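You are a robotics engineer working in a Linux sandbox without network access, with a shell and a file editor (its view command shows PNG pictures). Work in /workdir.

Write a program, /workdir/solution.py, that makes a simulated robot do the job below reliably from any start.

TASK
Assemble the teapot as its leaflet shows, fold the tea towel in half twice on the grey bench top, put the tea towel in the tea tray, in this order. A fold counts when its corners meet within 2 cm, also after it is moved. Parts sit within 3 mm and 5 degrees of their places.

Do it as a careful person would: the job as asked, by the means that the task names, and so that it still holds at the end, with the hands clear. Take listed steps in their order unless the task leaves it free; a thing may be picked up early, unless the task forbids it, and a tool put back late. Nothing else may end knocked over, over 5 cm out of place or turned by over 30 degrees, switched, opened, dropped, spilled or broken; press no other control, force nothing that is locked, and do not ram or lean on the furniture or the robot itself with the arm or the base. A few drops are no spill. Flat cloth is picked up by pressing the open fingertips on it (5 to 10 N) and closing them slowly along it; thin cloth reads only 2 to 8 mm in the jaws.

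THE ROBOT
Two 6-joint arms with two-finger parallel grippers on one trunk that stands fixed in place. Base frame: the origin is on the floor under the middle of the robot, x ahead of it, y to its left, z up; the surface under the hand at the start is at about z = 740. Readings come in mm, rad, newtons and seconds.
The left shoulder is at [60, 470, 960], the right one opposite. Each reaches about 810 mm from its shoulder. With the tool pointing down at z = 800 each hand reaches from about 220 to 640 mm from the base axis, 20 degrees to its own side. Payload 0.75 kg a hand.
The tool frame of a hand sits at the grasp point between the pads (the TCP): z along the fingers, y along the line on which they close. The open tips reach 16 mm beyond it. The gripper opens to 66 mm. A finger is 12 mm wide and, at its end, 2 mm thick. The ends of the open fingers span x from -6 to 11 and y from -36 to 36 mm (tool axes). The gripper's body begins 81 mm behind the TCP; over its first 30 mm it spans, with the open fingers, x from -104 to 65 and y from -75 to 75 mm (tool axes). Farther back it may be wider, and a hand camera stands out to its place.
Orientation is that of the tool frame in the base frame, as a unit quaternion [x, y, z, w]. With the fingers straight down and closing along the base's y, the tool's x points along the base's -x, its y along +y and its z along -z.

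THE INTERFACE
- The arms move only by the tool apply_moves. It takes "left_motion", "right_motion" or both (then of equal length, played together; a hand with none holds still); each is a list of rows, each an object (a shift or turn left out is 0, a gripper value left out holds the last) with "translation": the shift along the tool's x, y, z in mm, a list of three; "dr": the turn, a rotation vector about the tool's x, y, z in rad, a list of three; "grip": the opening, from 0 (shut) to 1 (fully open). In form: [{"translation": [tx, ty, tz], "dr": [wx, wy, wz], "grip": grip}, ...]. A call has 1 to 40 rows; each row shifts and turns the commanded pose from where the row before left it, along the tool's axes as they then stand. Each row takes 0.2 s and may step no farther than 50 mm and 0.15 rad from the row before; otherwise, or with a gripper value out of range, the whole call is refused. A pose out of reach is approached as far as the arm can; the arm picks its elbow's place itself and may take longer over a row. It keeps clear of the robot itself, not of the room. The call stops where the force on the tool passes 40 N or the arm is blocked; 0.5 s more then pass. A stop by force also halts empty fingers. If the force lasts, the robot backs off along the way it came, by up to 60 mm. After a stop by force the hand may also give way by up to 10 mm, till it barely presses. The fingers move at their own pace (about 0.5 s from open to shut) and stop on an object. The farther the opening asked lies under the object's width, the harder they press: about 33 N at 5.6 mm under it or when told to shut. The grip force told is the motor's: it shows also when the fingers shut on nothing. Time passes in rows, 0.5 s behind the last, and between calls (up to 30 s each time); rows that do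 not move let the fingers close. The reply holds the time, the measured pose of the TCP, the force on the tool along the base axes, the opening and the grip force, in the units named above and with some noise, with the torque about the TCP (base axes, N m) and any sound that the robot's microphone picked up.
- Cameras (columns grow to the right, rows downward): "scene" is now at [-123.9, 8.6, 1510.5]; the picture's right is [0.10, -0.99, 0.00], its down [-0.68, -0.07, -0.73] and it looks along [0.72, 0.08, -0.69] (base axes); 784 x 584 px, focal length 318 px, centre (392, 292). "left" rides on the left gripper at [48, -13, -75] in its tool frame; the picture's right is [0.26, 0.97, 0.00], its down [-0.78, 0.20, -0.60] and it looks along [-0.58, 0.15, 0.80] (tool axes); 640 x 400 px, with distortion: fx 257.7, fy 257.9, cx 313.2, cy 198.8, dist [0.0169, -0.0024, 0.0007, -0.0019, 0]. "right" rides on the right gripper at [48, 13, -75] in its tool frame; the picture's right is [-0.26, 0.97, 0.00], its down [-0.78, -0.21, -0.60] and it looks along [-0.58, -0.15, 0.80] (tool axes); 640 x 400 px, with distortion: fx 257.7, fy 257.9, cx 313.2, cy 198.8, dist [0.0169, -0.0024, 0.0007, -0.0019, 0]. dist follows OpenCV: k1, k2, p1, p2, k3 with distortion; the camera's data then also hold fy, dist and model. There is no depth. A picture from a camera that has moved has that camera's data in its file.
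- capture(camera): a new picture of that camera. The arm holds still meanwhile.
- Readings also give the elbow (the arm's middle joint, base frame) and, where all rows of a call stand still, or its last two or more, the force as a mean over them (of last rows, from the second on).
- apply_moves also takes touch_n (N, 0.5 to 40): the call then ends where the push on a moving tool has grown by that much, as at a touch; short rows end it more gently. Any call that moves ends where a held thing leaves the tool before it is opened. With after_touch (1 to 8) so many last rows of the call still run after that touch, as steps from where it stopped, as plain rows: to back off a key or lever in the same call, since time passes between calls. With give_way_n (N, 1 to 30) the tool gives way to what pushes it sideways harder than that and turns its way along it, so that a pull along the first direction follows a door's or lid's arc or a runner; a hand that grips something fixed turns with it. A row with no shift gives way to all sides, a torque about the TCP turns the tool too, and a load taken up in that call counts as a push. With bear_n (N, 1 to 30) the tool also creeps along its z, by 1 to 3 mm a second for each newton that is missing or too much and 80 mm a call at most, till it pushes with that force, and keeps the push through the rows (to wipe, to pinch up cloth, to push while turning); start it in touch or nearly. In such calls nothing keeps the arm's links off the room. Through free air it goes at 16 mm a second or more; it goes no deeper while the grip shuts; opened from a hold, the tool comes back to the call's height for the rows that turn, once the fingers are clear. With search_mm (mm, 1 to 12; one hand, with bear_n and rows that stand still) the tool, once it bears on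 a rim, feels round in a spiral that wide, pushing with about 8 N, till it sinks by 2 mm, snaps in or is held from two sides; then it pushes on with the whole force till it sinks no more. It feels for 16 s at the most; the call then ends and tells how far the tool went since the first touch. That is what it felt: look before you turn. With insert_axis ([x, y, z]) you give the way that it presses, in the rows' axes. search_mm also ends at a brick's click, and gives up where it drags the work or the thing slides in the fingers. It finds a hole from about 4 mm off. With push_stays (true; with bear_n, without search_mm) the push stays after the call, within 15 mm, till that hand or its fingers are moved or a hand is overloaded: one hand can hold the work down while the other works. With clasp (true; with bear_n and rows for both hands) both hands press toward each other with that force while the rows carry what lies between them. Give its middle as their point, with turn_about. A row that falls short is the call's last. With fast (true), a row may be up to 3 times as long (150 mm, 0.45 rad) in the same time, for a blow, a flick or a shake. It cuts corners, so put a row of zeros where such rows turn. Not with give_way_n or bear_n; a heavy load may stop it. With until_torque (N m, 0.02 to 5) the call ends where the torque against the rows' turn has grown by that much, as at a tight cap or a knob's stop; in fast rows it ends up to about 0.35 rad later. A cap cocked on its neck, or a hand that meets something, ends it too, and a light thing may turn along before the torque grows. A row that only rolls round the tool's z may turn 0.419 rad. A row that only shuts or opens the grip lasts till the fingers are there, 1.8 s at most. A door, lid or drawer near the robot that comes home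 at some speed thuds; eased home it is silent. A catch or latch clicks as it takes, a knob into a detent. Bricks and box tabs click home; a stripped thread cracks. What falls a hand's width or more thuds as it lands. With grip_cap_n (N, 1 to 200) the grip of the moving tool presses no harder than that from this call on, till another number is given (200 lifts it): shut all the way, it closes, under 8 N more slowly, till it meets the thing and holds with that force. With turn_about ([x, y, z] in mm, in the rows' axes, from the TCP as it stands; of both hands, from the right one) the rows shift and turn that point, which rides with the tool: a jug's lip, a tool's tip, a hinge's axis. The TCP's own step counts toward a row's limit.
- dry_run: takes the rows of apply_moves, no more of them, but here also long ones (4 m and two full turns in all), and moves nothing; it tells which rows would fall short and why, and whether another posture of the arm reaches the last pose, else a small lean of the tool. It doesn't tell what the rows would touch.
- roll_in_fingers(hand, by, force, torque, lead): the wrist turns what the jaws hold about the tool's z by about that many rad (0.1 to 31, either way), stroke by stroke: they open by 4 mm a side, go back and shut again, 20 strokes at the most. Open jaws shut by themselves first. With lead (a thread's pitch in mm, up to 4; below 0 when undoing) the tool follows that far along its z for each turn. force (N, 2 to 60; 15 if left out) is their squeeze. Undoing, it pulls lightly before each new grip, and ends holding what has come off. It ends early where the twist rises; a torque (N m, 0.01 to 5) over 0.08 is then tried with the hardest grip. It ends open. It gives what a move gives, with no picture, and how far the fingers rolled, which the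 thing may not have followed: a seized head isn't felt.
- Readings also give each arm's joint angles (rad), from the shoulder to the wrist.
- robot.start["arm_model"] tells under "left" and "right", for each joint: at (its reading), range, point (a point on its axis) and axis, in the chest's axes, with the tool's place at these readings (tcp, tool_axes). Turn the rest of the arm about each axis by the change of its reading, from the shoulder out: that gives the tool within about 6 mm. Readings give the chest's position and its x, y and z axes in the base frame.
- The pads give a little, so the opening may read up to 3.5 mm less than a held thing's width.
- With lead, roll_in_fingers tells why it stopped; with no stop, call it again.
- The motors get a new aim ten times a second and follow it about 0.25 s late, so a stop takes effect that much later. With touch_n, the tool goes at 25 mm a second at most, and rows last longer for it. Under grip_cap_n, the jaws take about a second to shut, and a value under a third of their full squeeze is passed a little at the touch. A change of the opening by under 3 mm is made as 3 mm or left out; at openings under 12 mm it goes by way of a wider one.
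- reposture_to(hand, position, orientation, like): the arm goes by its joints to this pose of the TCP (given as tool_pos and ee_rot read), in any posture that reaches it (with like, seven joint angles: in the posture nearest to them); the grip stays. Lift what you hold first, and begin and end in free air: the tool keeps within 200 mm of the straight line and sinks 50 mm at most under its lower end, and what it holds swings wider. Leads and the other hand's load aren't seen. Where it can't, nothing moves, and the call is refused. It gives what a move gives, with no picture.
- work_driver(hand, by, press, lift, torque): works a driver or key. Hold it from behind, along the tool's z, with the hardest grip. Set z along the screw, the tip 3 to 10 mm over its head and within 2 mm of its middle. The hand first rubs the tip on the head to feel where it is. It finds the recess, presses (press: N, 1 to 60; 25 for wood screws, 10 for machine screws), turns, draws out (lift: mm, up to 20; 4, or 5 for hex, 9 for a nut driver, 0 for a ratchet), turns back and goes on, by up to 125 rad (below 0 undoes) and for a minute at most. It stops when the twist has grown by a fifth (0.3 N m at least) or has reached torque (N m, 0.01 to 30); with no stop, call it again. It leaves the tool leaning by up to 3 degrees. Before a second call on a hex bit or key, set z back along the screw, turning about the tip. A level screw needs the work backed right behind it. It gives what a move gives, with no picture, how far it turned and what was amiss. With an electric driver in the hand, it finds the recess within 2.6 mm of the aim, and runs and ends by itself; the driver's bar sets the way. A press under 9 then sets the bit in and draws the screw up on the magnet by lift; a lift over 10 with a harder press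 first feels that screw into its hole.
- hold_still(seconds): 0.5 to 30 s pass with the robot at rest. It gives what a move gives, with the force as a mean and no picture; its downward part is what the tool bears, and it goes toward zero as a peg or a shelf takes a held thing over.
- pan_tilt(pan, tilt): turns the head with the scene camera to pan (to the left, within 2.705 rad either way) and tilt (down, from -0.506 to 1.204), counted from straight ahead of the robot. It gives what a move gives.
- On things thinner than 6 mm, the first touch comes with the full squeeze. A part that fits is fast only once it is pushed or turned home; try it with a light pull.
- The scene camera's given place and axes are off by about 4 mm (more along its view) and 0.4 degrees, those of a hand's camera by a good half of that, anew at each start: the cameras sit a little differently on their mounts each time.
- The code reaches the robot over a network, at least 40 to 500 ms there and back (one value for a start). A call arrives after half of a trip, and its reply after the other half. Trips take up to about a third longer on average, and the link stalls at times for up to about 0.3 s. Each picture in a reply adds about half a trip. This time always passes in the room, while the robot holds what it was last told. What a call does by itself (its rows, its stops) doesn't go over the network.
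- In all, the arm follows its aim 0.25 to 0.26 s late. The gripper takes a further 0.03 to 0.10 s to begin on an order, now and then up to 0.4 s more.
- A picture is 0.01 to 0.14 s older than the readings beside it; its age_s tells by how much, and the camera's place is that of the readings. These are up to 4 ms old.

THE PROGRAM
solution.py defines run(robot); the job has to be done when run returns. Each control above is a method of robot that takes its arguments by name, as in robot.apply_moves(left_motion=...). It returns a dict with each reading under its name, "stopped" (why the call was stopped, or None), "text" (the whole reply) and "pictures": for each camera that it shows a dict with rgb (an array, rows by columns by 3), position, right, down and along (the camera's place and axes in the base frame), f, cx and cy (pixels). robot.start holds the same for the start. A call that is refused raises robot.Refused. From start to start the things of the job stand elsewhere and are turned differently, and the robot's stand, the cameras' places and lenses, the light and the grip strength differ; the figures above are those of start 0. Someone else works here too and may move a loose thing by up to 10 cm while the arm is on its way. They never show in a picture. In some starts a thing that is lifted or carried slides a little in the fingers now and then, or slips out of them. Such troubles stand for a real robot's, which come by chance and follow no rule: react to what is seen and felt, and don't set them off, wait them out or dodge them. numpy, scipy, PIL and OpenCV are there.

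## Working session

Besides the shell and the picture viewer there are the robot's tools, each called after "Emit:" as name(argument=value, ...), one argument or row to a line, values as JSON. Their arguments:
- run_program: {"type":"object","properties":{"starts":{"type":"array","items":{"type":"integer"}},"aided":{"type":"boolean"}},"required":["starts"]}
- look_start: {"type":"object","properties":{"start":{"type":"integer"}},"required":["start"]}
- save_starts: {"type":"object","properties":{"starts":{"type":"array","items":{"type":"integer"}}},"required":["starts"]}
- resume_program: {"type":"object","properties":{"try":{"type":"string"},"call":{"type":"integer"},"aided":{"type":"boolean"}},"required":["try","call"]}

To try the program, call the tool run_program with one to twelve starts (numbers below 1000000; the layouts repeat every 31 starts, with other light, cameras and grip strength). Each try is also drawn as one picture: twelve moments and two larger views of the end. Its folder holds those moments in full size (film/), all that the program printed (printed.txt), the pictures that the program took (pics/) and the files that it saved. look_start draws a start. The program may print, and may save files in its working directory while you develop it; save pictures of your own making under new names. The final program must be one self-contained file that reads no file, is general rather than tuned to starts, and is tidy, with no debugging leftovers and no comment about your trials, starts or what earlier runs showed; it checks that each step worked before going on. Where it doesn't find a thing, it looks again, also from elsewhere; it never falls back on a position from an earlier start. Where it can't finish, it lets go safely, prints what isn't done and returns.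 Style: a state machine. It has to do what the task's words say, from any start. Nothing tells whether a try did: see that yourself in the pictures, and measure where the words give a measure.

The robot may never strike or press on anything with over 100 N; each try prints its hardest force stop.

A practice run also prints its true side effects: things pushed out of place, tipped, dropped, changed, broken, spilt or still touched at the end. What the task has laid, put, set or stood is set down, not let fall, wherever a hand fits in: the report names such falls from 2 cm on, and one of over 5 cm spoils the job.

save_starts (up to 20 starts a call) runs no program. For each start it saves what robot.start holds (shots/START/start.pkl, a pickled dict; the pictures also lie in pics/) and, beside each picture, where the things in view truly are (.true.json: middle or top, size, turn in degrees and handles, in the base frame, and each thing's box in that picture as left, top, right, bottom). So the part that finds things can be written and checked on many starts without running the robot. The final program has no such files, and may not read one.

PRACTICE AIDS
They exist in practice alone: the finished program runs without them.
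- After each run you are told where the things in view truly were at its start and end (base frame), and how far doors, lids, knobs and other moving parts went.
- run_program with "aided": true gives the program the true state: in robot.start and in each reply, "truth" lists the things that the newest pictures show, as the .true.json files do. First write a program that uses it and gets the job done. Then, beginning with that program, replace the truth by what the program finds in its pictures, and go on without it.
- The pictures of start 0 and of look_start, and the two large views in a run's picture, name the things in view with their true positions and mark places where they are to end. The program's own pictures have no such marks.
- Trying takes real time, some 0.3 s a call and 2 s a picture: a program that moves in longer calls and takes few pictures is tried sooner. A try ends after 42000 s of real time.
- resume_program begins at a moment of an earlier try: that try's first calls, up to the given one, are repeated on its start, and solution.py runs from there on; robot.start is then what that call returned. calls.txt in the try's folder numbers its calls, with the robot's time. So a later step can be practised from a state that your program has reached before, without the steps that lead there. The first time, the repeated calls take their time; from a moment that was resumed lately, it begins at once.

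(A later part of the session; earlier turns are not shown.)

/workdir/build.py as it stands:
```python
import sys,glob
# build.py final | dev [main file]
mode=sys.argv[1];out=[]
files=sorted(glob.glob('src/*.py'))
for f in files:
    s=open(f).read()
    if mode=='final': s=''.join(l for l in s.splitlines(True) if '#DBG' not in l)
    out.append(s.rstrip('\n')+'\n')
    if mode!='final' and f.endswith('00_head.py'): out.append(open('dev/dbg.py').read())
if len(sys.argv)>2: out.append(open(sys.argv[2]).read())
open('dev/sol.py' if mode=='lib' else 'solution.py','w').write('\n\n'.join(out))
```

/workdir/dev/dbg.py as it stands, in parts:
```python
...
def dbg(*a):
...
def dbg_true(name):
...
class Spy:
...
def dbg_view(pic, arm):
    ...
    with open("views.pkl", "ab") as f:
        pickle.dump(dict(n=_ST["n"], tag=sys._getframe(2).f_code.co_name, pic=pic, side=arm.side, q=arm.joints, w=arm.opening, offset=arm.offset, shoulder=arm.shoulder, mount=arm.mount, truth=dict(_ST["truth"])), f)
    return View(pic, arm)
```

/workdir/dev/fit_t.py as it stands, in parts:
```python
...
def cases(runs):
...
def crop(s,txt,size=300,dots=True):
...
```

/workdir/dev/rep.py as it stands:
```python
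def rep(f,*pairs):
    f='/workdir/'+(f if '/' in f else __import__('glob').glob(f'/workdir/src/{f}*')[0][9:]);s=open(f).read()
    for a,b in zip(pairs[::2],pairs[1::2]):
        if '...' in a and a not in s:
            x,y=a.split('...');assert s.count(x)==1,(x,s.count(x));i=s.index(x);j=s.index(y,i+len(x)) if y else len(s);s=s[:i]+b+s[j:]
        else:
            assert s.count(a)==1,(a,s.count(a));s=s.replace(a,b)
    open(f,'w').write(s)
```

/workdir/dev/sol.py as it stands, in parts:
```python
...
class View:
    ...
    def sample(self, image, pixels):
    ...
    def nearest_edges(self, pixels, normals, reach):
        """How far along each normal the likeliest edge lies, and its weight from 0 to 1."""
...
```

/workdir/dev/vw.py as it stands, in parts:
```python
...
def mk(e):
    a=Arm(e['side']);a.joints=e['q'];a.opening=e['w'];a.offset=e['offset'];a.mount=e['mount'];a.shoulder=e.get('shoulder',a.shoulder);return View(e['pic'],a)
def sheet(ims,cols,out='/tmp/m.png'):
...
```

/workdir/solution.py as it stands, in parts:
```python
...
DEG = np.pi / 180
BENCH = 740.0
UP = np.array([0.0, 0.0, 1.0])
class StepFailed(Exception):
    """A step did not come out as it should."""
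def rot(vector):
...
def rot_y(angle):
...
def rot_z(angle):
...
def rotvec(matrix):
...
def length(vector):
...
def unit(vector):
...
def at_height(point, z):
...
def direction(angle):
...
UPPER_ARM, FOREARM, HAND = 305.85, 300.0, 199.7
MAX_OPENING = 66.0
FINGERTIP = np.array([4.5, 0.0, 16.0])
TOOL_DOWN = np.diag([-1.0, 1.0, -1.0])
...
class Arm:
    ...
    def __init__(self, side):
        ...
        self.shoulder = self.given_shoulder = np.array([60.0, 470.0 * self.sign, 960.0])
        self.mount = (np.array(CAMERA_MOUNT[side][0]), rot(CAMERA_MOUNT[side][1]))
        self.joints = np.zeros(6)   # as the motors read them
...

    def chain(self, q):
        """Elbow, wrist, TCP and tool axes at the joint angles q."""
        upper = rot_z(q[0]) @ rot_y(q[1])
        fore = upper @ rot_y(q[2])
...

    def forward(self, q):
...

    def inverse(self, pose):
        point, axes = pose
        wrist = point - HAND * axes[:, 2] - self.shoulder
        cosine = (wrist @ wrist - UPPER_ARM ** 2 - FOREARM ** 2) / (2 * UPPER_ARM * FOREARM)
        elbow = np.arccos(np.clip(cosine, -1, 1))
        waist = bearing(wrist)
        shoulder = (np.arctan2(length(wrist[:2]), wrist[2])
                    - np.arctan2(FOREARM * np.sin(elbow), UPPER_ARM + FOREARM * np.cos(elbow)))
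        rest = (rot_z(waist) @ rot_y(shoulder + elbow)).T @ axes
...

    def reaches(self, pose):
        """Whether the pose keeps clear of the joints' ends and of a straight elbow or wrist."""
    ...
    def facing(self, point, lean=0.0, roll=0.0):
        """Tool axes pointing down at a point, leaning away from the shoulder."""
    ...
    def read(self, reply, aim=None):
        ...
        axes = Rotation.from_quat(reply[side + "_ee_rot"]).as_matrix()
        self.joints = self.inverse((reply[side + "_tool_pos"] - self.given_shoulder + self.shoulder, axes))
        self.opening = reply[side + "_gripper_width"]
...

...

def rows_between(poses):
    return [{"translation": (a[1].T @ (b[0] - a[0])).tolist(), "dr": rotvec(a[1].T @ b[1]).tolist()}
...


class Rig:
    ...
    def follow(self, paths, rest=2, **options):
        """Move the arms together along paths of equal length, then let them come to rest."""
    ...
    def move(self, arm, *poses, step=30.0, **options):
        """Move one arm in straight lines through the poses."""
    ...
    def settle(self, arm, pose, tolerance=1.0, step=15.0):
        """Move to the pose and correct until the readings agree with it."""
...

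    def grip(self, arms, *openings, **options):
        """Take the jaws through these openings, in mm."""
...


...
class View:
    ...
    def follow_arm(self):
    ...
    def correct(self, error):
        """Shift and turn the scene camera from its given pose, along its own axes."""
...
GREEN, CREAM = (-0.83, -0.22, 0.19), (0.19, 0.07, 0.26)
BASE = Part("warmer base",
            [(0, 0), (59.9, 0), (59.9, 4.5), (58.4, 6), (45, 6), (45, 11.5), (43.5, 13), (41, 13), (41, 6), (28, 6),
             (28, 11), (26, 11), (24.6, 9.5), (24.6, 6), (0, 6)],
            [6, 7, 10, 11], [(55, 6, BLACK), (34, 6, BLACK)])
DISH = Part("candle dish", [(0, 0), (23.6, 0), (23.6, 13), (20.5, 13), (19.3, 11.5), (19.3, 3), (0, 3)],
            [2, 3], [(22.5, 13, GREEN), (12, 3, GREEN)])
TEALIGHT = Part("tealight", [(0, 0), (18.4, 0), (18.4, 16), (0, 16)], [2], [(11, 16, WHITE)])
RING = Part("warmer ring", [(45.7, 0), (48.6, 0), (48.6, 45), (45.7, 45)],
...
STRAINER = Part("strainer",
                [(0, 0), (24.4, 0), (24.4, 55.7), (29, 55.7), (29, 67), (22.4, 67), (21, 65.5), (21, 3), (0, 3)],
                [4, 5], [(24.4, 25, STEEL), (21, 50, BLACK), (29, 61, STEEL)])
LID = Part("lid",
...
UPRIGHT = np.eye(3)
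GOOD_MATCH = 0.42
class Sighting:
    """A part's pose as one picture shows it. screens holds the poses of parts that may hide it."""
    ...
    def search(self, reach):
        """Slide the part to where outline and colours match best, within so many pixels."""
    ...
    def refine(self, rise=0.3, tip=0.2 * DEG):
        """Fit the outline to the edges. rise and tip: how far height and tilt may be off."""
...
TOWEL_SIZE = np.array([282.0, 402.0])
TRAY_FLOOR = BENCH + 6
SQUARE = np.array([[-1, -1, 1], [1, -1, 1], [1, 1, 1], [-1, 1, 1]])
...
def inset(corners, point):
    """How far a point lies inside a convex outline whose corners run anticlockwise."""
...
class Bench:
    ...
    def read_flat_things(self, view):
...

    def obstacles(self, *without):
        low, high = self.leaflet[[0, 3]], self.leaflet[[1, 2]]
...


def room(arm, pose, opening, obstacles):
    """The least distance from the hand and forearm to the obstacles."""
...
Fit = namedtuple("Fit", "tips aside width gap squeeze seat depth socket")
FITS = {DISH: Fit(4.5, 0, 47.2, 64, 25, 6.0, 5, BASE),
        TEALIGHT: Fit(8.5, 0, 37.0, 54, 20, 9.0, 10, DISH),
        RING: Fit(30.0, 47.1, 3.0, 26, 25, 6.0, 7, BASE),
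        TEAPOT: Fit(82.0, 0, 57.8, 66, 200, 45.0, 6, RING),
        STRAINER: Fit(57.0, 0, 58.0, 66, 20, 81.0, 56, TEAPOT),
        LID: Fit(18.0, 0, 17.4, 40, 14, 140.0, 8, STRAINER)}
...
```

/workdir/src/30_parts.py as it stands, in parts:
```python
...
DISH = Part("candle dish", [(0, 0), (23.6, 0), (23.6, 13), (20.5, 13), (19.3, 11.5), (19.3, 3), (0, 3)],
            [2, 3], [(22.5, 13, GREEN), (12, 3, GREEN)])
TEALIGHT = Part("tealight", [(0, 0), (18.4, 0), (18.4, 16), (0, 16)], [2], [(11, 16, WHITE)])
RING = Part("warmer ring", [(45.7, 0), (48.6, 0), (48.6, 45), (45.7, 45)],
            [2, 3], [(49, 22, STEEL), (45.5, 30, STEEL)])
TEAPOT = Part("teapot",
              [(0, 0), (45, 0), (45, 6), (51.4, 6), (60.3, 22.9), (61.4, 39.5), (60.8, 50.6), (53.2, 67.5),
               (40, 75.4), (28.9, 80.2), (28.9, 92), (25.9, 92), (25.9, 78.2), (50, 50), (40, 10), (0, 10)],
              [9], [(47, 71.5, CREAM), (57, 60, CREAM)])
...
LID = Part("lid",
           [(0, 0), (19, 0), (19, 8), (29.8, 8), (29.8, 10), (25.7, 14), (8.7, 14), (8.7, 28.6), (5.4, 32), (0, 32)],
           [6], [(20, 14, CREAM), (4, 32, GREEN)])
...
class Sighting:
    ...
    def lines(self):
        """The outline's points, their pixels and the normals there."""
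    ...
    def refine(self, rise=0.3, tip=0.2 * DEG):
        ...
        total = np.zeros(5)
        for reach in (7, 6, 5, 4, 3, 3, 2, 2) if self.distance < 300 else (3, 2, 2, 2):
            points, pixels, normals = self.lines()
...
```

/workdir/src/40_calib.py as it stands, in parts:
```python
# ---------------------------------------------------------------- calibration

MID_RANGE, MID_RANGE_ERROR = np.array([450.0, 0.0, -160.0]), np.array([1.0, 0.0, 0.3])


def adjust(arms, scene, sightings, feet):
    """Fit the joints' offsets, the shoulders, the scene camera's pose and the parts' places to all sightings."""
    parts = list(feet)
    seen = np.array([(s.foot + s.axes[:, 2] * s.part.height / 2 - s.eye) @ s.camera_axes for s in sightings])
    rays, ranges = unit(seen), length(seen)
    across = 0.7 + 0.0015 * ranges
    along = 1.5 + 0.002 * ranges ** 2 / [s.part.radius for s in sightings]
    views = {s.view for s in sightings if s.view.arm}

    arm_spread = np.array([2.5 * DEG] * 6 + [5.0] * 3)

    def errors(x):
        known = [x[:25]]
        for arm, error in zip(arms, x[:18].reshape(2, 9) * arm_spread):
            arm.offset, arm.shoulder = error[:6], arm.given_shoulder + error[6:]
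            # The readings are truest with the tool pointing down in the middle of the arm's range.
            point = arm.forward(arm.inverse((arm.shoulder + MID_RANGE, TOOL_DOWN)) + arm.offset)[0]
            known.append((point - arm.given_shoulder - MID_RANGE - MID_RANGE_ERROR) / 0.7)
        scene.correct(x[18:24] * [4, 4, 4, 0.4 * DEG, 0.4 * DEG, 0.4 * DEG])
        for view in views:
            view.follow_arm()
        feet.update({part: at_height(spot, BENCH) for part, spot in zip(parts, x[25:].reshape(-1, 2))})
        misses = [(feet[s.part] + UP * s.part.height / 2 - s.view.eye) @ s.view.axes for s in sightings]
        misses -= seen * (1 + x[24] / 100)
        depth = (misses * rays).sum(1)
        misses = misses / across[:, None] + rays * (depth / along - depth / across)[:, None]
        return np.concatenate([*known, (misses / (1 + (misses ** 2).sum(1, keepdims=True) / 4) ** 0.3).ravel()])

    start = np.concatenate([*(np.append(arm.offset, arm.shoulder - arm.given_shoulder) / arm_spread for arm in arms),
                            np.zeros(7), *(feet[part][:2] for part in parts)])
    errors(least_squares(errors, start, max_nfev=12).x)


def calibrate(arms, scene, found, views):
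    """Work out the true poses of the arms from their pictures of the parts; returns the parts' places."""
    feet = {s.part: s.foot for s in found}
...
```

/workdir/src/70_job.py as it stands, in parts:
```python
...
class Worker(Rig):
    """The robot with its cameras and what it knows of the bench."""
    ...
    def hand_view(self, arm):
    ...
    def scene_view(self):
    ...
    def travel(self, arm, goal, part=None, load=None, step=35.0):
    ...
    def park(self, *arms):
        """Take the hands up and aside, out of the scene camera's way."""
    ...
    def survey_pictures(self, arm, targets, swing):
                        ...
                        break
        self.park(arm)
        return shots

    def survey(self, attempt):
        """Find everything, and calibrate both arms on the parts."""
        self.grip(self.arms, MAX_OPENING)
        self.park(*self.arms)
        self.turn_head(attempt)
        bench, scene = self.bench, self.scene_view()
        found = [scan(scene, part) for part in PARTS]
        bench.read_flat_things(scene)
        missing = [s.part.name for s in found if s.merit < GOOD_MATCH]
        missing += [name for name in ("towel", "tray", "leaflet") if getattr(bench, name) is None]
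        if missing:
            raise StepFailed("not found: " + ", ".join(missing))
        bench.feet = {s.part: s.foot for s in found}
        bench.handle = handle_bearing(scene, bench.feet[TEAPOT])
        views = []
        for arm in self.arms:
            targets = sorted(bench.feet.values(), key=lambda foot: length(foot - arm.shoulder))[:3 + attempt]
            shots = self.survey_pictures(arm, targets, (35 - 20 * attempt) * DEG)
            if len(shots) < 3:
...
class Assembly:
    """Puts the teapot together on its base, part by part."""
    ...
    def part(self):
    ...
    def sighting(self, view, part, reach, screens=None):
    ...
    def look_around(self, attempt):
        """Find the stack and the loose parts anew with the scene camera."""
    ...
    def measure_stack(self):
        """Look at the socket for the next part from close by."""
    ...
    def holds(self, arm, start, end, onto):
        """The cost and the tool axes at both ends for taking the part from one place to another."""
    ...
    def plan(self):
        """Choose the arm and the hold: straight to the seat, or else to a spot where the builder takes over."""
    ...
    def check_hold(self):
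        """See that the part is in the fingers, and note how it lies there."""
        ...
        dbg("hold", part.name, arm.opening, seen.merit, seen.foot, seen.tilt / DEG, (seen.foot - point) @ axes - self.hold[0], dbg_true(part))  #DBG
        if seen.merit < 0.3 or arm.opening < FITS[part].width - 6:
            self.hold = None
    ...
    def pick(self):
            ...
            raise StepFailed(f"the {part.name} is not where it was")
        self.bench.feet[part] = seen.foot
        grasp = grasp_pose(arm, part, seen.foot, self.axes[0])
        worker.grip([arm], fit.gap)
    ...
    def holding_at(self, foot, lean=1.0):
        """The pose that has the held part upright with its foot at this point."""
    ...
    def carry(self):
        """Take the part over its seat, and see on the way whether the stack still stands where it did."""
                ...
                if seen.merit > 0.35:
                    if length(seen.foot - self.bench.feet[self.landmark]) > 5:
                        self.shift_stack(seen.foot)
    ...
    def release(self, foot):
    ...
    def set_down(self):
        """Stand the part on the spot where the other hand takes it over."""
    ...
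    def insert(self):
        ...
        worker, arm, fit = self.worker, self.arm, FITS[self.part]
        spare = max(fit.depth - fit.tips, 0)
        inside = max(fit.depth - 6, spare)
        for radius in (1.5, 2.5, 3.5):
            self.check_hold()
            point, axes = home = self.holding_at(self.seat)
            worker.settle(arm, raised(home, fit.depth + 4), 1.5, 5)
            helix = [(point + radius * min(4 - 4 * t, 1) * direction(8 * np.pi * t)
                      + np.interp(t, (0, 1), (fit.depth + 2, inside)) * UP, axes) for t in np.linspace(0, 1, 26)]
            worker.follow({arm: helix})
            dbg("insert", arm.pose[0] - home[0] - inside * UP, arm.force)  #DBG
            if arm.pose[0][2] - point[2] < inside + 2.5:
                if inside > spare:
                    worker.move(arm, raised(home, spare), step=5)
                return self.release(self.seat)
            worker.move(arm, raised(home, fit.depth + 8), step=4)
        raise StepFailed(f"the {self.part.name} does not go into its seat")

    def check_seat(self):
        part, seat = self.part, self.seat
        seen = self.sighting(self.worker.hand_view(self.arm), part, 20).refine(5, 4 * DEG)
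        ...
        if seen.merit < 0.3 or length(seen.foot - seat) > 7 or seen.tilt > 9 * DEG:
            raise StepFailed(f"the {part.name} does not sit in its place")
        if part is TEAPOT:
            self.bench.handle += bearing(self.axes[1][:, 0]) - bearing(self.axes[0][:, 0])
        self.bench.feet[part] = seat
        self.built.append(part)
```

View /tmp/m.png

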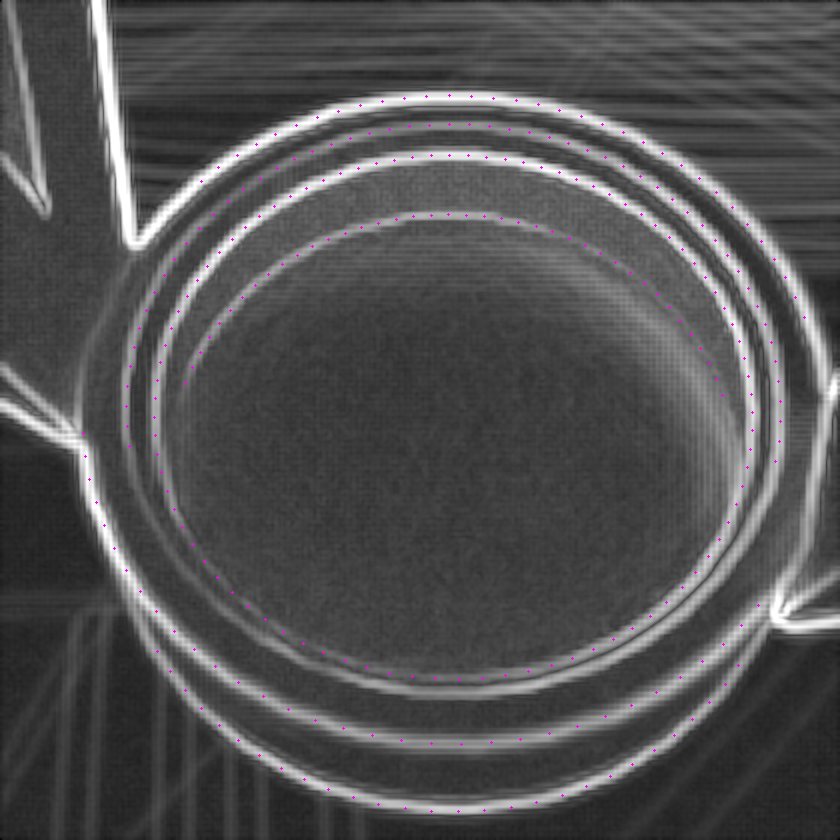

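```bash
cd /workdir && cat > /tmp/e.py <<'EOF'
import sys;sys.path.insert(0,'dev')
from rep import rep
rep('10','''        self.mount = (np''','''        self.stand = np.eye(3)      # how the arm is tilted on its shoulder
        self.mount = (np''',
'upper = rot_z(q[0]) @ rot_y(q[1])','upper = self.stand @ rot_z(q[0]) @ rot_y(q[1])',
'''    def inverse(self, pose):...        cosine =''','''    def inverse(self, pose):
        return self.angles((pose[0] - self.shoulder) @ self.stand, self.stand.T @ pose[1])

    @staticmethod
    def angles(point, axes):
        """The joint angles for a pose given in the shoulder's frame."""
        wrist = point - HAND * axes[:, 2]
''','''self.inverse((reply[side + "_tool_pos"] - self.given_shoulder + self.shoulder, axes))''','''self.angles(reply[side + "_tool_pos"] - self.given_shoulder, axes)''',
'''    def grip(self''','''    def press(self, arm, pose, depth):
        """Come down on a surface at this pose, and aim so far below it: the soft joints turn that into a light push."""
        self.move(arm, (pose[0] + 8 * UP, pose[1]), step=8)
        self.move(arm, (pose[0] - depth * UP, pose[1]), step=2.5)

    def grip(self''')
open('src/40_calib.py','w').write('''# ---------------------------------------------------------------- calibration

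# The readings are truest with the tool pointing down at this place, counted from the shoulder.
MID_RANGE, MID_RANGE_ERROR = np.array([450.0, 0.0, -160.0]), np.array([1.0, 0.0, 0.3])
ARM_SPREAD = np.array([2.5 * DEG] * 6 + [5.0] * 3 + [0.5 * DEG] * 2)
SCENE_SPREAD = np.array([4.0] * 3 + [0.4 * DEG] * 3)


class Calibration:
    """The errors of both arms and of the scene camera, fitted to sightings of the parts and touches of the bench."""

    def __init__(self, arms, scene, found):
        self.arms, self.scene, self.found = arms, scene, found
        self.sightings, self.touches = [], []
        self.feet = {s.part: s.foot for s in found}
        self.values = np.concatenate([np.zeros(29), *(s.foot[:2] for s in found)])

    def apply(self, values):
        self.values = values
        for arm, error in zip(self.arms, values[:22].reshape(2, 11) * ARM_SPREAD):
            arm.offset, arm.shoulder, arm.stand = error[:6], arm.given_shoulder + error[6:9], rot([*error[9:], 0])
        self.scene.correct(values[22:28] * SCENE_SPREAD)
        self.feet = {part: at_height(spot, BENCH) for part, spot in zip(self.feet, values[29:].reshape(-1, 2))}
        for view in {s.view for s in self.sightings}:
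            view.follow_arm()

    def adjust(self):
        sightings = self.found + self.sightings
        seen = np.array([(s.foot + s.axes[:, 2] * s.part.height / 2 - s.eye) @ s.camera_axes for s in sightings])
        rays, ranges = unit(seen), length(seen)
        across = 0.5 + 0.0015 * ranges
        along = 1.5 + 0.002 * ranges ** 2 / [s.part.radius for s in sightings]

        def errors(values):
            self.apply(values)
            middles = [arm.forward(arm.angles(MID_RANGE, TOOL_DOWN) + arm.offset)[0] - arm.given_shoulder
                       for arm in self.arms]
            gaps = [tips_of(arm.forward(joints + arm.offset))[2] - z for arm, joints, z in self.touches]
            misses = [(self.feet[s.part] + UP * s.part.height / 2 - s.view.eye) @ s.view.axes for s in sightings]
            misses -= seen * (1 + values[28] / 100)
            depth = (misses * rays).sum(1)
            misses = misses / across[:, None] + rays * (depth / along - depth / across)[:, None]
            misses /= (1 + (misses ** 2).sum(1, keepdims=True) / 4) ** 0.3
            return np.concatenate([values[:29], (middles - MID_RANGE - MID_RANGE_ERROR).ravel() / 0.8,
                                   2 * np.arcsinh(np.array(gaps) / 0.6), misses.ravel()])

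        self.apply(least_squares(errors, self.values, max_nfev=12).x)

    def sight(self, view, reach, tip):
        view.follow_arm()
        poses = {part: (foot, UPRIGHT) for part, foot in self.feet.items()}
        near = [Sighting(view, part, pose, poses).search(reach) for part, pose in poses.items()
                if length(pose[0] - view.eye) < 650]
        fitted = [s.refine(30, tip) for s in near if s.merit > 0.25 and s.share > 0.7]
        return [s for s in fitted if s.merit > GOOD_MATCH]

    def add_views(self, views):
        for view in views:
            known = sum(s.view.arm is view.arm for s in self.sightings)
            self.sightings += self.sight(view, 45 if known < 6 else 20, 2 * DEG)
            self.adjust()
        self.sightings = [s for view in views for s in self.sight(view, 10, 0.3 * DEG)]
        self.adjust()
        if any(sum(s.view.arm is arm for s in self.sightings) < 5 for arm in self.arms):
            raise StepFailed("a hand's camera saw too few parts to calibrate its arm")
''')
rep('10','''def rows_between(''','''def tips_of(pose):
    return pose[0] + pose[1] @ FINGERTIP


def tips_at(point, axes):
    return point - axes @ FINGERTIP, axes


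def raised(pose, height):
    return pose[0] + height * UP, pose[1]


def rows_between(''','(pose[0] + 8 * UP, pose[1])','raised(pose, 8)','(pose[0] - depth * UP, pose[1])','raised(pose, -depth)','[4.5, 0.0, 16.0]','[3.5, 0.0, 16.0]')
rep('50','def tips_at(...def route','','''    def obstacles(self''','''    def open_spots(self, clearance, *without):
        """Points on the bare bench or well inside the flat towel, so far from every thing."""
        near = cKDTree(self.obstacles(*without)[:, :2])
        return [spot + CLOTH * UP * (inset(self.towel, spot) > 0)
                for spot in np.mgrid[290:620:30, -600:601:30, BENCH:BENCH + 1].reshape(3, -1).T
                if abs(inset(self.towel, spot)) > 45 and inset(self.tray, spot) < 0
                and near.query(spot[:2])[0] > clearance]

    def obstacles(self''','TRAY_FLOOR =','CLOTH = 1.0\nTRAY_FLOOR =')
rep('30','[(0, 0), (23.6, 0), (23.6, 13), (20.5, 13), (19.3, 11.5), (19.3, 3), (0, 3)],\n            [2, 3], [(22.5, 13, GREEN), (12, 3, GREEN)]',
'[(0, 0), (23.9, 0), (23.9, 13), (21.1, 13), (19.6, 11.5), (19.6, 4), (0, 4)],\n            [2, 4, 5], [(22.5, 13, GREEN), (12, 4, GREEN)]',
'[(0, 0), (18.4, 0), (18.4, 16), (0, 16)]','[(0, 0), (19, 0), (18.5, 16), (0, 16)]','''                [4, 5], [(24.4''','''                [4, 6], [(24.4''')
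rep('70','''        bench.feet = calibrate(...        bench.read_flat_things(scene)
        dbg("handle"''','''        calibration = Calibration(self.arms, scene, found)
        calibration.add_views(views)
        for arm in self.arms:
            calibration.touches += self.feel_bench(arm)
        calibration.adjust()
        dbg("cal", [(a.offset / DEG, a.shoulder - a.given_shoulder, rotvec(a.stand) / DEG) for a in self.arms], np.array([tips_of(a.forward(q + a.offset))[2] - z for a, q, z in calibration.touches]))  #DBG
        bench.feet, self.scene_error = calibration.feet, scene.error
''','''        self.park(arm)
        return shots
''','''        self.park(arm)
        return shots

    def feel_bench(self, arm):
        """Touch down lightly at spots far apart; returns the joint angles and the height at each."""
        obstacles = self.bench.obstacles()
        poses = [tips_at(spot, arm.facing(spot)) for spot in self.bench.open_spots(60)]
        poses = [pose for pose in poses if arm.reaches(raised(pose, 60)) and arm.reaches(pose)
                 and room(arm, pose, MAX_OPENING, obstacles) > 20]
        touches, visited = [], [arm.shoulder * [1, 2, 1]]
        for _ in range(min(4, len(poses))):
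            pose = max(poses, key=lambda pose: length(pose[0] - visited).min())
            self.travel(arm, raised(pose, 30))
            self.press(arm, pose, 5)
            dbg("touch", arm.side, tips_of(pose), tips_of(arm.pose) - tips_of(pose), arm.force)  #DBG
            touches.append((arm, arm.joints, tips_of(pose)[2]))
            visited.append(pose[0])
            self.move(arm, raised(pose, 30), step=10)
        self.park(arm)
        return touches
''','''    def measure_stack(...    def holds(''','',
'''        near = cKDTree(bench.obstacles(self.part)[:, :2])...        spots.sort(''','''        spots = [spot for spot in bench.open_spots(80, self.part) if abs(spot[1]) < 250]
''','if length(seen.foot - self.bench.feet[self.landmark]) > 5:','if length(seen.foot - self.bench.feet[self.landmark]) > 3 or fit.socket is BASE:',
'''        spare = max(...    def check_seat''','''        spare = max(fit.depth - fit.tips, 0)
        inside = max(fit.depth - 7, spare - 1)
        for radius in (1.5, 2.5):
            self.check_hold()
            point, axes = home = self.holding_at(self.seat)
            worker.settle(arm, raised(home, fit.depth + 3), 1.2, 5)
            worker.follow({arm: [(point + radius * min(4 - 4 * t, 1) * direction(8 * np.pi * t)
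                                  + np.interp(t, (0, 0.75, 1), (fit.depth + 1, fit.depth - 4, inside)) * UP, axes)
                                 for t in np.linspace(0, 1, 26)]})
            short = arm.pose[0][2] - point[2] - max(inside, 0)
            dbg("insert", arm.pose[0] - home[0] - max(inside, 0) * UP, arm.force)  #DBG
            if short < 2 or radius > 2 and inside + short < 12:
                if short < 2 and inside > spare:
                    worker.move(arm, raised(home, spare), step=5)
                return self.release(self.seat)
            worker.move(arm, raised(home, fit.depth + 8), step=4)
        raise StepFailed(f"the {self.part.name} does not go into its seat")

''','''        self.bench.feet[part] = seat
''','''        self.bench.feet[part] = self.sighting(seen.view, part, 3).refine().foot
''','''        self.bench.feet[part] = seen.foot
        if seen.merit < 0.3 or''','''        if seen.merit < 0.3 or''','''            raise StepFailed(f"the {part.name} does not sit''','''            self.bench.feet[part] = seen.foot
            raise StepFailed(f"the {part.name} does not sit''')
rep('60','Fit(4.5, 0, 47.2,','Fit(5.5, 0, 48.0,','Fit(8.5, 0, 37.0, 54, 20, 9.0, 10,','Fit(9.0, 0, 38.0, 54, 20, 10.0, 9,','81.0, 56','82.0, 55','140.0','141.0')
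rep('dev/dbg.py','shoulder=arm.shoulder,','shoulder=arm.shoulder, stand=arm.stand,')
rep('dev/vw.py',"a.mount=e['mount'];","a.mount=e['mount'];a.stand=e.get('stand',a.stand);")
EOF
python /tmp/e.py && cat > dev/asm.py <<'EOF'
def run(robot):
    w=Worker(Spy(robot));w.survey(0);a=Assembly(w);fails=0;bad=set();rng=np.random.default_rng()
    while len(a.built)<7 and fails<4:
        try:
            a.plan()
            a.pick()
            if a.goal is None and a.part not in bad and a.part is not STRAINER:
                bad.add(a.part);a.carry();a.check_hold();d=direction(rng.uniform(0,6.3))*3.5;f=FITS[a.part];foot=a.seat+d+UP*f.depth
                w.settle(a.arm,raised(a.holding_at(foot),1),1,4);a.release(foot-UP*f.depth/2)
                s=a.sighting(w.hand_view(a.arm),a.part,20).refine(3,5*DEG);w.bench.feet[a.part]=s.foot
                dbg("SEATED",a.part.name,s.merit,s.foot-a.seat,s.tilt/DEG,dbg_true(a.part),dbg_true(f.socket),'ONPURPOSE',d)
            elif a.goal is None: a.carry();a.insert();a.check_seat()
            else: a.set_down()
        except StepFailed as e:
            dbg('FAILED',e);fails+=1
            if a.hold or 'fingers' in str(e): return
            if 'where it was' in str(e): a.look_around(0)
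    w.park(*w.arms);w.scene_view()
EOF
sed -i 's/if seen.merit < 0.3 or arm.opening < FITS/if seen.merit < 0.15 or arm.opening < FITS/' src/70_job.py; python build.py lib; python build.py dev dev/asm.py; python -m pyflakes solution.py 2>/dev/null | head; python -c "import solution"
```

```text
(no output)
```

Emit:
run_program(
  starts=[8,19,27,3],
  aided=true,
)

```text
start 8: the program ran to its end; ended at 847 s after 402 calls; force stops 0; side effects: none; picture: runs/012_start8/film.png
truly, at the start (base frame, mm): teapot warmer base middle [431.0, 325.0, 746.0], turned -92.0 degrees; candle dish middle [668.0, -172.0, 746.0], turned 175.0 degrees; tealight middle [679.0, -254.0, 748.0], turned 100.0 degrees; warmer ring middle [532.0, 453.0, 762.0], turned 90.0 degrees; enamel teapot middle [277.0, 340.0, 786.0], turned -82.0 degrees; tea strainer middle [586.0, 260.0, 773.0], turned 126.0 degrees; teapot lid middle [600.0, -397.0, 756.0], turned -158.0 degrees; tea towel middle [342.0, -10.0, 741.0], its own corners [[184.0, -207.0, 741.0], [465.0, -223.0, 741.0], [493.0, 179.0, 741.0], [212.0, 194.0, 744.0]], 100% lying open; grey bench top top [550.0, 0.0, 740.0], turned -90.0 degrees; tray top [371.0, -353.0, 746.0], turned -88.0 degrees; tea tray middle [371.0, -353.0, 749.0], turned -88.0 degrees
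truly, at the end (base frame, mm): teapot warmer base middle [431.0, 325.0, 746.0], turned -92.0 degrees; warmer ring middle [432.0, 325.0, 768.0], turned 68.0 degrees; enamel teapot middle [430.0, 326.0, 831.0], turned -157.0 degrees; tea strainer middle [430.0, 326.0, 855.0], turned 125.0 degrees; teapot lid middle [430.0, 325.0, 897.0], turned -59.0 degrees; tea towel middle [344.0, -9.0, 741.0], its own corners [[185.0, -204.0, 742.0], [465.0, -222.0, 741.0], [494.0, 180.0, 741.0], [213.0, 193.0, 744.0]], 100% lying open; grey bench top top [550.0, 0.0, 740.0], turned -90.0 degrees; tray top [371.0, -353.0, 746.0], turned -88.0 degrees

start 19: the program ran to its end; ended at 258 s after 101 calls; force stops 0; side effects: none; picture: runs/012_start19/film.png
truly, at the start (base frame, mm): teapot warmer base middle [499.0, 242.0, 746.0], turned -80.0 degrees; candle dish middle [614.0, -101.0, 746.0], turned -106.0 degrees; tealight middle [628.0, -295.0, 748.0], turned -111.0 degrees; warmer ring middle [637.0, 284.0, 762.0], turned 87.0 degrees; enamel teapot middle [319.0, 336.0, 786.0], turned -93.0 degrees; tea strainer middle [518.0, 369.0, 773.0], turned 123.0 degrees; teapot lid middle [753.0, -448.0, 756.0], turned 83.0 degrees; tea towel middle [435.0, -49.0, 741.0], its own corners [[286.0, -254.0, 742.0], [568.0, -256.0, 741.0], [577.0, 147.0, 741.0], [295.0, 149.0, 744.0]], 100% lying open; grey bench top top [600.0, -50.0, 740.0], turned -90.0 degrees; tray top [410.0, -398.0, 746.0], turned -109.0 degrees; tea tray middle [410.0, -398.0, 749.0], turned -109.0 degrees
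truly, at the end (base frame, mm): teapot warmer base middle [499.0, 242.0, 746.0], turned -80.0 degrees; candle dish middle [371.0, 75.0, 747.0], turned -67.0 degrees; tealight middle [628.0, -295.0, 748.0], turned -111.0 degrees; warmer ring middle [637.0, 284.0, 762.0], turned 87.0 degrees; enamel teapot middle [319.0, 336.0, 786.0], turned -93.0 degrees; tea strainer middle [518.0, 369.0, 773.0], turned 123.0 degrees; teapot lid middle [753.0, -448.0, 756.0], turned 83.0 degrees; tea towel middle [436.0, -51.0, 741.0], its own corners [[292.0, -257.0, 741.0], [572.0, -255.0, 741.0], [574.0, 147.0, 741.0], [293.0, 144.0, 743.0]], 100% lying open; grey bench top top [600.0, -50.0, 740.0], turned -90.0 degrees; tray top [410.0, -398.0, 746.0], turned -109.0 degrees; teapot leaflet middle [827.0, 79.0, 873.0], turned -84.0 degrees; tea tray middle [410.0, -398.0, 749.0], turned -109.0 degrees

start 27: the program crashed; ended at 121 s after 42 calls; force stops 1, the hardest at 43 N; side effects: none; picture: runs/012_start27/film.png
truly, at the start (base frame, mm): teapot warmer base middle [485.0, 259.0, 746.0], turned -88.0 degrees; candle dish middle [695.0, -423.0, 746.0], turned -178.0 degrees; tealight middle [621.0, -415.0, 748.0], turned 20.0 degrees; warmer ring middle [618.0, 305.0, 762.0], turned 88.0 degrees; enamel teapot middle [316.0, 340.0, 786.0], turned -85.0 degrees; tea strainer middle [460.0, 461.0, 773.0], turned 160.0 degrees; teapot lid middle [722.0, -278.0, 756.0], turned -74.0 degrees; tea towel middle [448.0, -65.0, 741.0], its own corners [[300.0, -268.0, 748.0], [579.0, -265.0, 760.0], [590.0, 130.0, 741.0], [309.0, 132.0, 743.0]], 100% lying open; grey bench top top [600.0, -50.0, 740.0], turned -90.0 degrees; tray top [420.0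, -364.0, 746.0], turned -88.0 degrees; tea tray middle [420.0, -364.0, 749.0], turned -88.0 degrees
truly, at the end (base frame, mm): teapot warmer base middle [485.0, 259.0, 746.0], turned -88.0 degrees; candle dish middle [695.0, -423.0, 746.0], turned -178.0 degrees; tealight middle [621.0, -415.0, 748.0], turned 20.0 degrees; warmer ring middle [618.0, 305.0, 762.0], turned 88.0 degrees; enamel teapot middle [316.0, 340.0, 786.0], turned -85.0 degrees; tea strainer middle [460.0, 461.0, 773.0], turned 160.0 degrees; teapot lid middle [722.0, -278.0, 756.0], turned -74.0 degrees; tea towel middle [448.0, -65.0, 741.0], its own corners [[300.0, -268.0, 748.0], [579.0, -266.0, 760.0], [589.0, 130.0, 741.0], [307.0, 130.0, 744.0]], 100% lying open; grey bench top top [600.0, -50.0, 740.0], turned -90.0 degrees; tray top [420.0, -364.0, 746.0], turned -88.0 degrees; bulb holder middle [310.0, 990.0, 752.0], turned -90.0 degrees
Traceback (most recent call last):
  File "solution.py", line 1202, in run
    w=Worker(Spy(robot));w.survey(0);a=Assembly(w);fails=0;bad=set();rng=np.random.default_rng()
                         ~~~~~~~~^^^
  File "solution.py", line 988, in survey
    calibration.touches += self.feel_bench(arm)
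                           ~~~~~~~~~~~~~~~^^^^^
  File "solution.py", line 955, in feel_bench
    self.press(arm, pose, 5)
    ~~~~~~~~~~^^^^^^^^^^^^^^
  File "solution.py", line 327, in press
    self.move(arm, raised(pose, -depth), step=2.5)
    ~~~~~~~~~^^^^^^^^^^^^^^^^^^^^^^^^^^^^^^^^^^^^^
  File "solution.py", line 311, in move
    return self.follow({arm: path[1:]}, **options)
           ~~~~~~~~~~~^^^^^^^^^^^^^^^^^^^^^^^^^^^^
  File "solution.py", line 301, in follow
    if self.play({arm: rows[arm][batch] for arm in rows},
       ~~~~~~~~~^^^^^^^^^^^^^^^^^^^^^^^^^^^^^^^^^^^^^^^^^
  File "solution.py", line 281, in play
    raise StepFailed(stopped)
<run_path>.StepFailed: stopped in row 9 (left hand): the force on the tool passed its limit at 43 N (the readings are from after the stop); the commanded pose is now the measured one

start 3: the program crashed; ended at 124 s after 42 calls; force stops 1, the hardest at 43 N; side effects: none; picture: runs/012_start3/film.png
truly, at the start (base frame, mm): teapot warmer base middle [469.0, 262.0, 746.0], turned -93.0 degrees; candle dish middle [584.0, -47.0, 746.0], turned 97.0 degrees; tealight middle [566.0, -428.0, 748.0], turned -140.0 degrees; warmer ring middle [552.0, 451.0, 762.0], turned 77.0 degrees; enamel teapot middle [294.0, 294.0, 786.0], turned -110.0 degrees; tea strainer middle [593.0, 237.0, 773.0], turned 23.0 degrees; teapot lid middle [448.0, -572.0, 756.0], turned 2.0 degrees; tea towel middle [402.0, -69.0, 741.0], its own corners [[241.0, -263.0, 741.0], [521.0, -284.0, 741.0], [556.0, 117.0, 741.0], [276.0, 137.0, 743.0]], 100% lying open; grey bench top top [550.0, -50.0, 740.0], turned -90.0 degrees; tray top [339.0, -379.0, 746.0], turned -92.0 degrees; tea tray middle [339.0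, -379.0, 749.0], turned -92.0 degrees
truly, at the end (base frame, mm): teapot warmer base middle [469.0, 262.0, 746.0], turned -93.0 degrees; candle dish middle [584.0, -47.0, 746.0], turned 97.0 degrees; tealight middle [566.0, -428.0, 748.0], turned -140.0 degrees; warmer ring middle [552.0, 451.0, 762.0], turned 77.0 degrees; enamel teapot middle [294.0, 294.0, 786.0], turned -110.0 degrees; tea strainer middle [593.0, 237.0, 773.0], turned 23.0 degrees; teapot lid middle [448.0, -572.0, 756.0], turned 2.0 degrees; tea towel middle [403.0, -72.0, 741.0], its own corners [[241.0, -263.0, 741.0], [522.0, -286.0, 741.0], [555.0, 115.0, 741.0], [276.0, 131.0, 743.0]], 100% lying open; grey bench top top [550.0, -50.0, 740.0], turned -90.0 degrees; tray top [339.0, -379.0, 746.0], turned -92.0 degrees; tea tray middle [339.0, -379.0, 749.0], turned -92.0 degrees
Traceback (most recent call last):
  File "solution.py", line 1202, in run
    w=Worker(Spy(robot));w.survey(0);a=Assembly(w);fails=0;bad=set();rng=np.random.default_rng()
                         ~~~~~~~~^^^
  File "solution.py", line 988, in survey
    calibration.touches += self.feel_bench(arm)
                           ~~~~~~~~~~~~~~~^^^^^
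  File "solution.py", line 955, in feel_bench
    self.press(arm, pose, 5)
    ~~~~~~~~~~^^^^^^^^^^^^^^
  File "solution.py", line 327, in press
    self.move(arm, raised(pose, -depth), step=2.5)
    ~~~~~~~~~^^^^^^^^^^^^^^^^^^^^^^^^^^^^^^^^^^^^^
  File "solution.py", line 311, in move
    return self.follow({arm: path[1:]}, **options)
           ~~~~~~~~~~~^^^^^^^^^^^^^^^^^^^^^^^^^^^^
  File "solution.py", line 301, in follow
    if self.play({arm: rows[arm][batch] for arm in rows},
       ~~~~~~~~~^^^^^^^^^^^^^^^^^^^^^^^^^^^^^^^^^^^^^^^^^
  File "solution.py", line 281, in play
    raise StepFailed(stopped)
<run_path>.StepFailed: stopped in row 9 (left hand): the force on the tool passed its limit at 43 N (the readings are from after the stop); the commanded pose is now the measured one
```

```bash
cd /workdir && for s in 8 19 27 3; do echo == $s; grep -E "touch|cal|FAILED|TEXT" runs/012_start$s/log.txt | sed 's/array//g' | cut -c1-270; done; grep -E "SEATED|insert" runs/012_start8/log.txt | cut -c1-210; tail -6 runs/012_start19/log.txt | cut -c1-200
```

```text
== 8
[34 103] touch left [290. -60. 741.] [ 1.8 -3.6 -0.6] [-2.9  4.5 12.1]
[38 116] touch left [590. 570. 740.] [-0.7 -0.9  0.6] [-11.7  -1.4  20. ]
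[42 126] touch left [290. 600. 740.] [-1.7 -0.6 -0.9] [-10.6  -4.7  31.2]
[46 137] touch left [440. 120. 741.] [ 2.5 -1.3  0.2] [-0.5  0.4 11. ]
[51 156] touch right [290.  60. 741.] [1.9 4.1 2.9] [-1.5 -4.1 11. ]
[55 168] touch right [ 590. -570.  740.] [ 1.6 -0.  -0.2] [-4.2  0.9 13.9]
[59 179] touch right [ 560. -210.  740.] [ 1.  -0.6  0.9] [-5.8 -2.8  9. ]
[63 190] touch right [ 290. -600.  740.] [ 0.2 -1.1 -0.1] [-7.   2.1 27.8]
[65 196] cal [(([ 0.9, -0.6,  0.1, -2.6,  1.5,  6.4]), ([6.5, 0.6, 0.4]), ([-0.1,  0.6,  0. ])), (([ 1. ,  0.4, -0.5, -2.5, -0.7,  2. ]), ([-3.9, -0.7,  0. ]), ([-0.1, -0.1,  0. ]))] [-0.1  0.1 -0.1  0.1  0.   0.  -0.  -0. ]
== 19
[34 100] touch left [350. -30. 741.] [ 2.4 -5.3  5.7] [-1.   0.2 12.9]
[38 112] touch left [590. 600. 740.] [ 0.1 -0.4  0.8] [-8.8 -1.4 12. ]
[42 122] touch left [290. 540. 740.] [-0.7 -0.5 -0.6] [-12.2  -1.9  37. ]
[46 132] touch left [380. 210. 740.] [ 2.5 -0.1  2.9] [-5.7  6.  21. ]
[51 149] touch right [350.  30. 741.] [-0.1  1.2  1.9] [-1.9 -5.  16. ]
[55 161] touch right [ 590. -600.  740.] [ 4.  -1.2 -0.2] [-3.8 -0.4  8.9]
[59 171] touch right [ 530. -210.  741.] [4.4 2.  1.2] [-2.9 -1.8  7.5]
[63 182] touch right [ 290. -570.  740.] [ 0.2 -0.9 -0.5] [-9.5  4.8 30.3]
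[65 187] cal [(([-0.1,  0.6, -0.9,  0.8,  1.2, -2.8]), ([ 0.4, -2.3, -0.3]), ([ 0.1, -0.2,  0. ])), (([-0.1,  0.6, -0.6,  1. ,  0.2,  2. ]), ([-1. , -1.6,  1.4]), ([ 0. , -0.2,  0. ]))] [-0.   0.1 -0.1  0.1 -0.  -0.   0.1 -0. ]
[101 258] TEXT ['stopped in row 6 (left hand): the held thing left the tool; the commanded pose is now the measured one']
[101 258] FAILED stopped in row 6 (left hand): the held thing left the tool; the commanded pose is now the measured one
== 27
[34 99] touch left [380.   0. 741.] [ 1.5 -1.5  4.5] [-3.6  5.1 11.7]
[38 111] touch left [590. 600. 740.] [ 0.9 -0.6 -0.8] [-12.6  -2.2  10.2]
[42 121] TEXT ['stops so far: 1, the hardest at 43 N', 'stopped in row 9 (left hand): the force on the tool passed its limit at 43 N (the readings are from after the stop); the commanded pose is now the measured one']
== 3
[34 101] touch left [350. -30. 741.] [ 3.3 -3.6  1.5] [-1.   2.7  7.5]
[38 114] touch left [590. 600. 740.] [3.  0.5 0. ] [-2.8 -0.8  9.4]
[42 124] TEXT ['stops so far: 1, the hardest at 43 N', 'stopped in row 9 (left hand): the force on the tool passed its limit at 43 N (the readings are from after the stop); the commanded pose is now the measured one']
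[113 293] SEATED candle dish 0.80 [-4.1  1.2  4.3] 2.14 TRUE [429.0, 326.0, 755.0] z [745.0, 764.0] tilt 6 TRUE [431.0, 325.0, 746.0] z [740.0, 753.0] tilt 0 ONPURPOSE [-3.2  1.4  0. ]
[132 328] insert [-0.7 -0.8  2. ] [-4.8  0.8 15.6]
[136 339] insert [0.8 0.2 0.6] [-1.2  0.3  4.2]
[141 346] SEATED candle dish 0.89 [0.  0.3 0.8] 0.24 TRUE [431.0, 325.0, 753.0] z [746.0, 759.0] tilt 0 TRUE [431.0, 325.0, 746.0] z [740.0, 753.0] tilt 0
[190 447] SEATED tealight 0.95 [-0.7  0.8  2.3] 1.18 TRUE [431.0, 326.0, 758.0] z [750.0, 766.0] tilt 0 TRUE [431.0, 325.0, 753.0] z [746.0, 759.0] tilt 0 ONPURPOSE [-1.2 -3.3  0. ]
[209 482] insert [-0.1 -0.3  0.1] [-1.1  0.2  0.9]
[215 491] SEATED tealight 0.96 [-1.2  0.2  1.3] 0.09 TRUE [430.0, 325.0, 758.0] z [750.0, 766.0] tilt 0 TRUE [430.0, 325.0, 753.0] z [746.0, 759.0] tilt 0
[240 534] SEATED warmer ring 0.59 [-1.9 -1.3 -0.1] 1.91 TRUE [431.0, 324.0, 768.0] z [746.0, 791.0] tilt 0 TRUE [431.0, 325.0, 746.0] z [740.0, 753.0] tilt 0 ONPURPOSE [ 2.5 -2.4  0. ]
[257 567] insert [ 1.4 -0.6 -0.2] [-1.1  0.2  0.8]
[262 574] SEATED warmer ring 0.62 [ 1.5 -0.6 -2.9] 1.58 TRUE [432.0, 325.0, 768.0] z [746.0, 791.0] tilt 0 TRUE [431.0, 325.0, 746.0] z [740.0, 753.0] tilt 0
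[282 608] SEATED teapot 0.77 [-0.4  1.5  3.4] 1.82 TRUE [429.0, 327.0, 835.0] z [784.0, 886.0] tilt 4 TRUE [432.0, 325.0, 768.0] z [746.0, 791.0] tilt 0 ONPURPOSE [-3.5  0.4  0. ]
[299 642] insert [ 1.4 -0.   0.7] [0.1 0.  0.4]
[304 649] SEATED teapot 0.83 [ 2.3 -0.2 -0.3] 0.57 TRUE [431.0, 325.0, 831.0] z [785.0, 877.0] tilt 0 TRUE [432.0, 325.0, 768.0] z [746.0, 791.0] tilt 0
[322 686] insert [-0.8  0.4 -0.5] [ 0.3 -0.3  1.2]
[328 696] SEATED strainer 0.60 [-0.2  0.6 -0.4] 0.26 TRUE [430.0, 326.0, 855.0] z [822.0, 889.0] tilt 0 TRUE [430.0, 326.0, 831.0] z [785.0, 877.0] tilt 0
[376 798] SEATED lid 0.80 [1.  0.1 1.9] 0.87 TRUE [431.0, 326.0, 897.0] z [881.0, 913.0] tilt 0 TRUE [431.0, 326.0, 855.0] z [822.0, 889.0] tilt 0 ONPURPOSE [-2.2  2.7  0. ]
[394 833] insert [ 0.2 -1.2 -0.3] [ 1.1 -0.4  9.2]
[400 842] SEATED lid 0.75 [ 0.  -0.6  1.1] 0.39 TRUE [430.0, 325.0, 897.0] z [881.0, 913.0] tilt 0 TRUE [430.0, 326.0, 855.0] z [822.0, 889.0] tilt 0
[80 216] hold candle dish 45.50 0.47 [348.6  30.8 760.6] 1.39 [ 0.1  1.3 -0.1] TRUE [356.0, 34.0, 763.0] z [755.0, 772.0] tilt 4
[85 225] plan candle dish left None [(-57, 0), (-27, 0)]
[89 238] seen candle dish 0.87 [357.   33.1 741. ] TRUE [356.0, 32.0, 747.0] z [741.0, 754.0] tilt 0
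[100 255] hold candle dish 45.50 0.74 [357.4  32.6 759. ] 0.44 [-1.3  0.1 -0. ] TRUE [356.0, 32.0, 766.0] z [759.0, 772.0] tilt 0
[101 258] TEXT ['stopped in row 6 (left hand): the held thing left the tool; the commanded pose is now the measured one']
[101 258] FAILED stopped in row 6 (left hand): the held thing left the tool; the commanded pose is now the measured one
```

```bash
cd /workdir/dev && cat > seat_t.py <<'EOF'
from fit_t import *
def sharp(s):
    pts,u,n=s.lines();c=s.view.sample(s.view.clear,u);g,w=s.view.nearest_edges(u,n,2);return (w/(1+(g/.5)**2))[c].mean()
ims=[]
for run,e,v,tag,p,poses,tilt in cases(sys.argv[1:]):
    if tag!='SEATED': continue
    f=FITS[p];seat=at_height(poses[f.socket][0],740+f.seat);R=[]
    ang={DISH:6.5,TEALIGHT:13,RING:4.4,TEAPOT:4,STRAINER:3,LID:10}[p]*DEG
    for k in range(9):
        ax=rot(direction(k*np.pi/4)*ang) if k else UPRIGHT
        s=Sighting(v,p,(seat+UP*(min(f.depth,9)/2 if k else 0),ax),poses).search(10).refine(.7,.5*DEG);R.append((sharp(s),s))
    b=max(R,key=lambda r:r[0])[1];ims.append(crop(b,f"{run[4:]}:{e['n']} {tilt}",300))
    print(run[9:],e['n'],key(p),tilt,[round(100*r[0]) for r in R],[round(100*r[1].merit) for r in R],R[0][1].foot-seat)
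sheet(ims,5)
EOF
sed -i 's/for reach in (7, 6, 5, 4, 3, 3, 2, 2) if self.distance < 300 else (3, 2, 2, 2):/for reach in (4, 3, 3, 2, 2) if self.distance < 300 else (3, 2, 2, 2):/' ../src/30_parts.py; cd ..; python build.py lib; cd dev; python seat_t.py 012_start8 010_start27
```

```text
8 113 dish 6 [43, 59, 49, 35, 37, 45, 45, 42, 43] [83, 86, 85, 80, 74, 79, 81, 76, 80] [-0.5  0.2  0. ]
8 141 dish 0 [64, 38, 36, 40, 46, 52, 48, 55, 50] [88, 86, 84, 86, 84, 84, 80, 87, 87] [0.4 0.  0.1]
8 190 tealight 0 [72, 36, 41, 34, 33, 46, 40, 48, 32] [94, 79, 79, 82, 94, 77, 82, 82, 88] [1.  0.6 0.1]
8 215 tealight 0 [63, 31, 32, 33, 34, 40, 46, 49, 30] [94, 72, 74, 77, 91, 81, 90, 82, 87] [0.9 0.1 0.2]
8 240 ring 0 [32, 29, 37, 26, 28, 20, 18, 28, 26] [58, 43, 50, 49, 47, 44, 44, 42, 50] [-0.6 -1.4 -0.1]
8 262 ring 0 [33, 24, 34, 27, 24, 27, 28, 26, 25] [59, 41, 51, 49, 49, 46, 43, 47, 45] [ 0.2 -0.  -0. ]
8 282 teapot 4 [22, 60, 44, 29, 40, 35, 39, 45, 42] [63, 83, 79, 69, 64, 64, 68, 67, 67] [0.3 0.6 0. ]
8 304 teapot 0 [70, 22, 33, 29, 34, 41, 28, 31, 27] [83, 58, 56, 62, 58, 51, 48, 53, 55] [-1.3  0.3 -0.1]
8 328 strainer 0 [45, 33, 36, 32, 26, 26, 27, 29, 21] [61, 52, 51, 52, 58, 58, 58, 58, 49] [ 0.1 -0.2 -0.1]
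8 376 lid 0 [68, 29, 34, 26, 30, 25, 30, 29, 29] [80, 56, 57, 63, 59, 56, 57, 61, 60] [ 1.  -0.3  0.1]
8 400 lid 0 [61, 22, 31, 31, 22, 34, 39, 26, 29] [75, 52, 54, 59, 57, 57, 57, 52, 57] [ 0.5 -0.9  0.2]
27 90 dish 7 [32, 43, 39, 34, 32, 38, 51, 65, 47] [61, 63, 62, 62, 66, 75, 79, 82, 67] [3.6 3.1 0.2]
27 150 tealight 0 [72, 37, 36, 34, 32, 27, 42, 45, 29] [94, 76, 75, 76, 88, 82, 82, 91, 92] [ 0.1 -1.3 -0. ]
```

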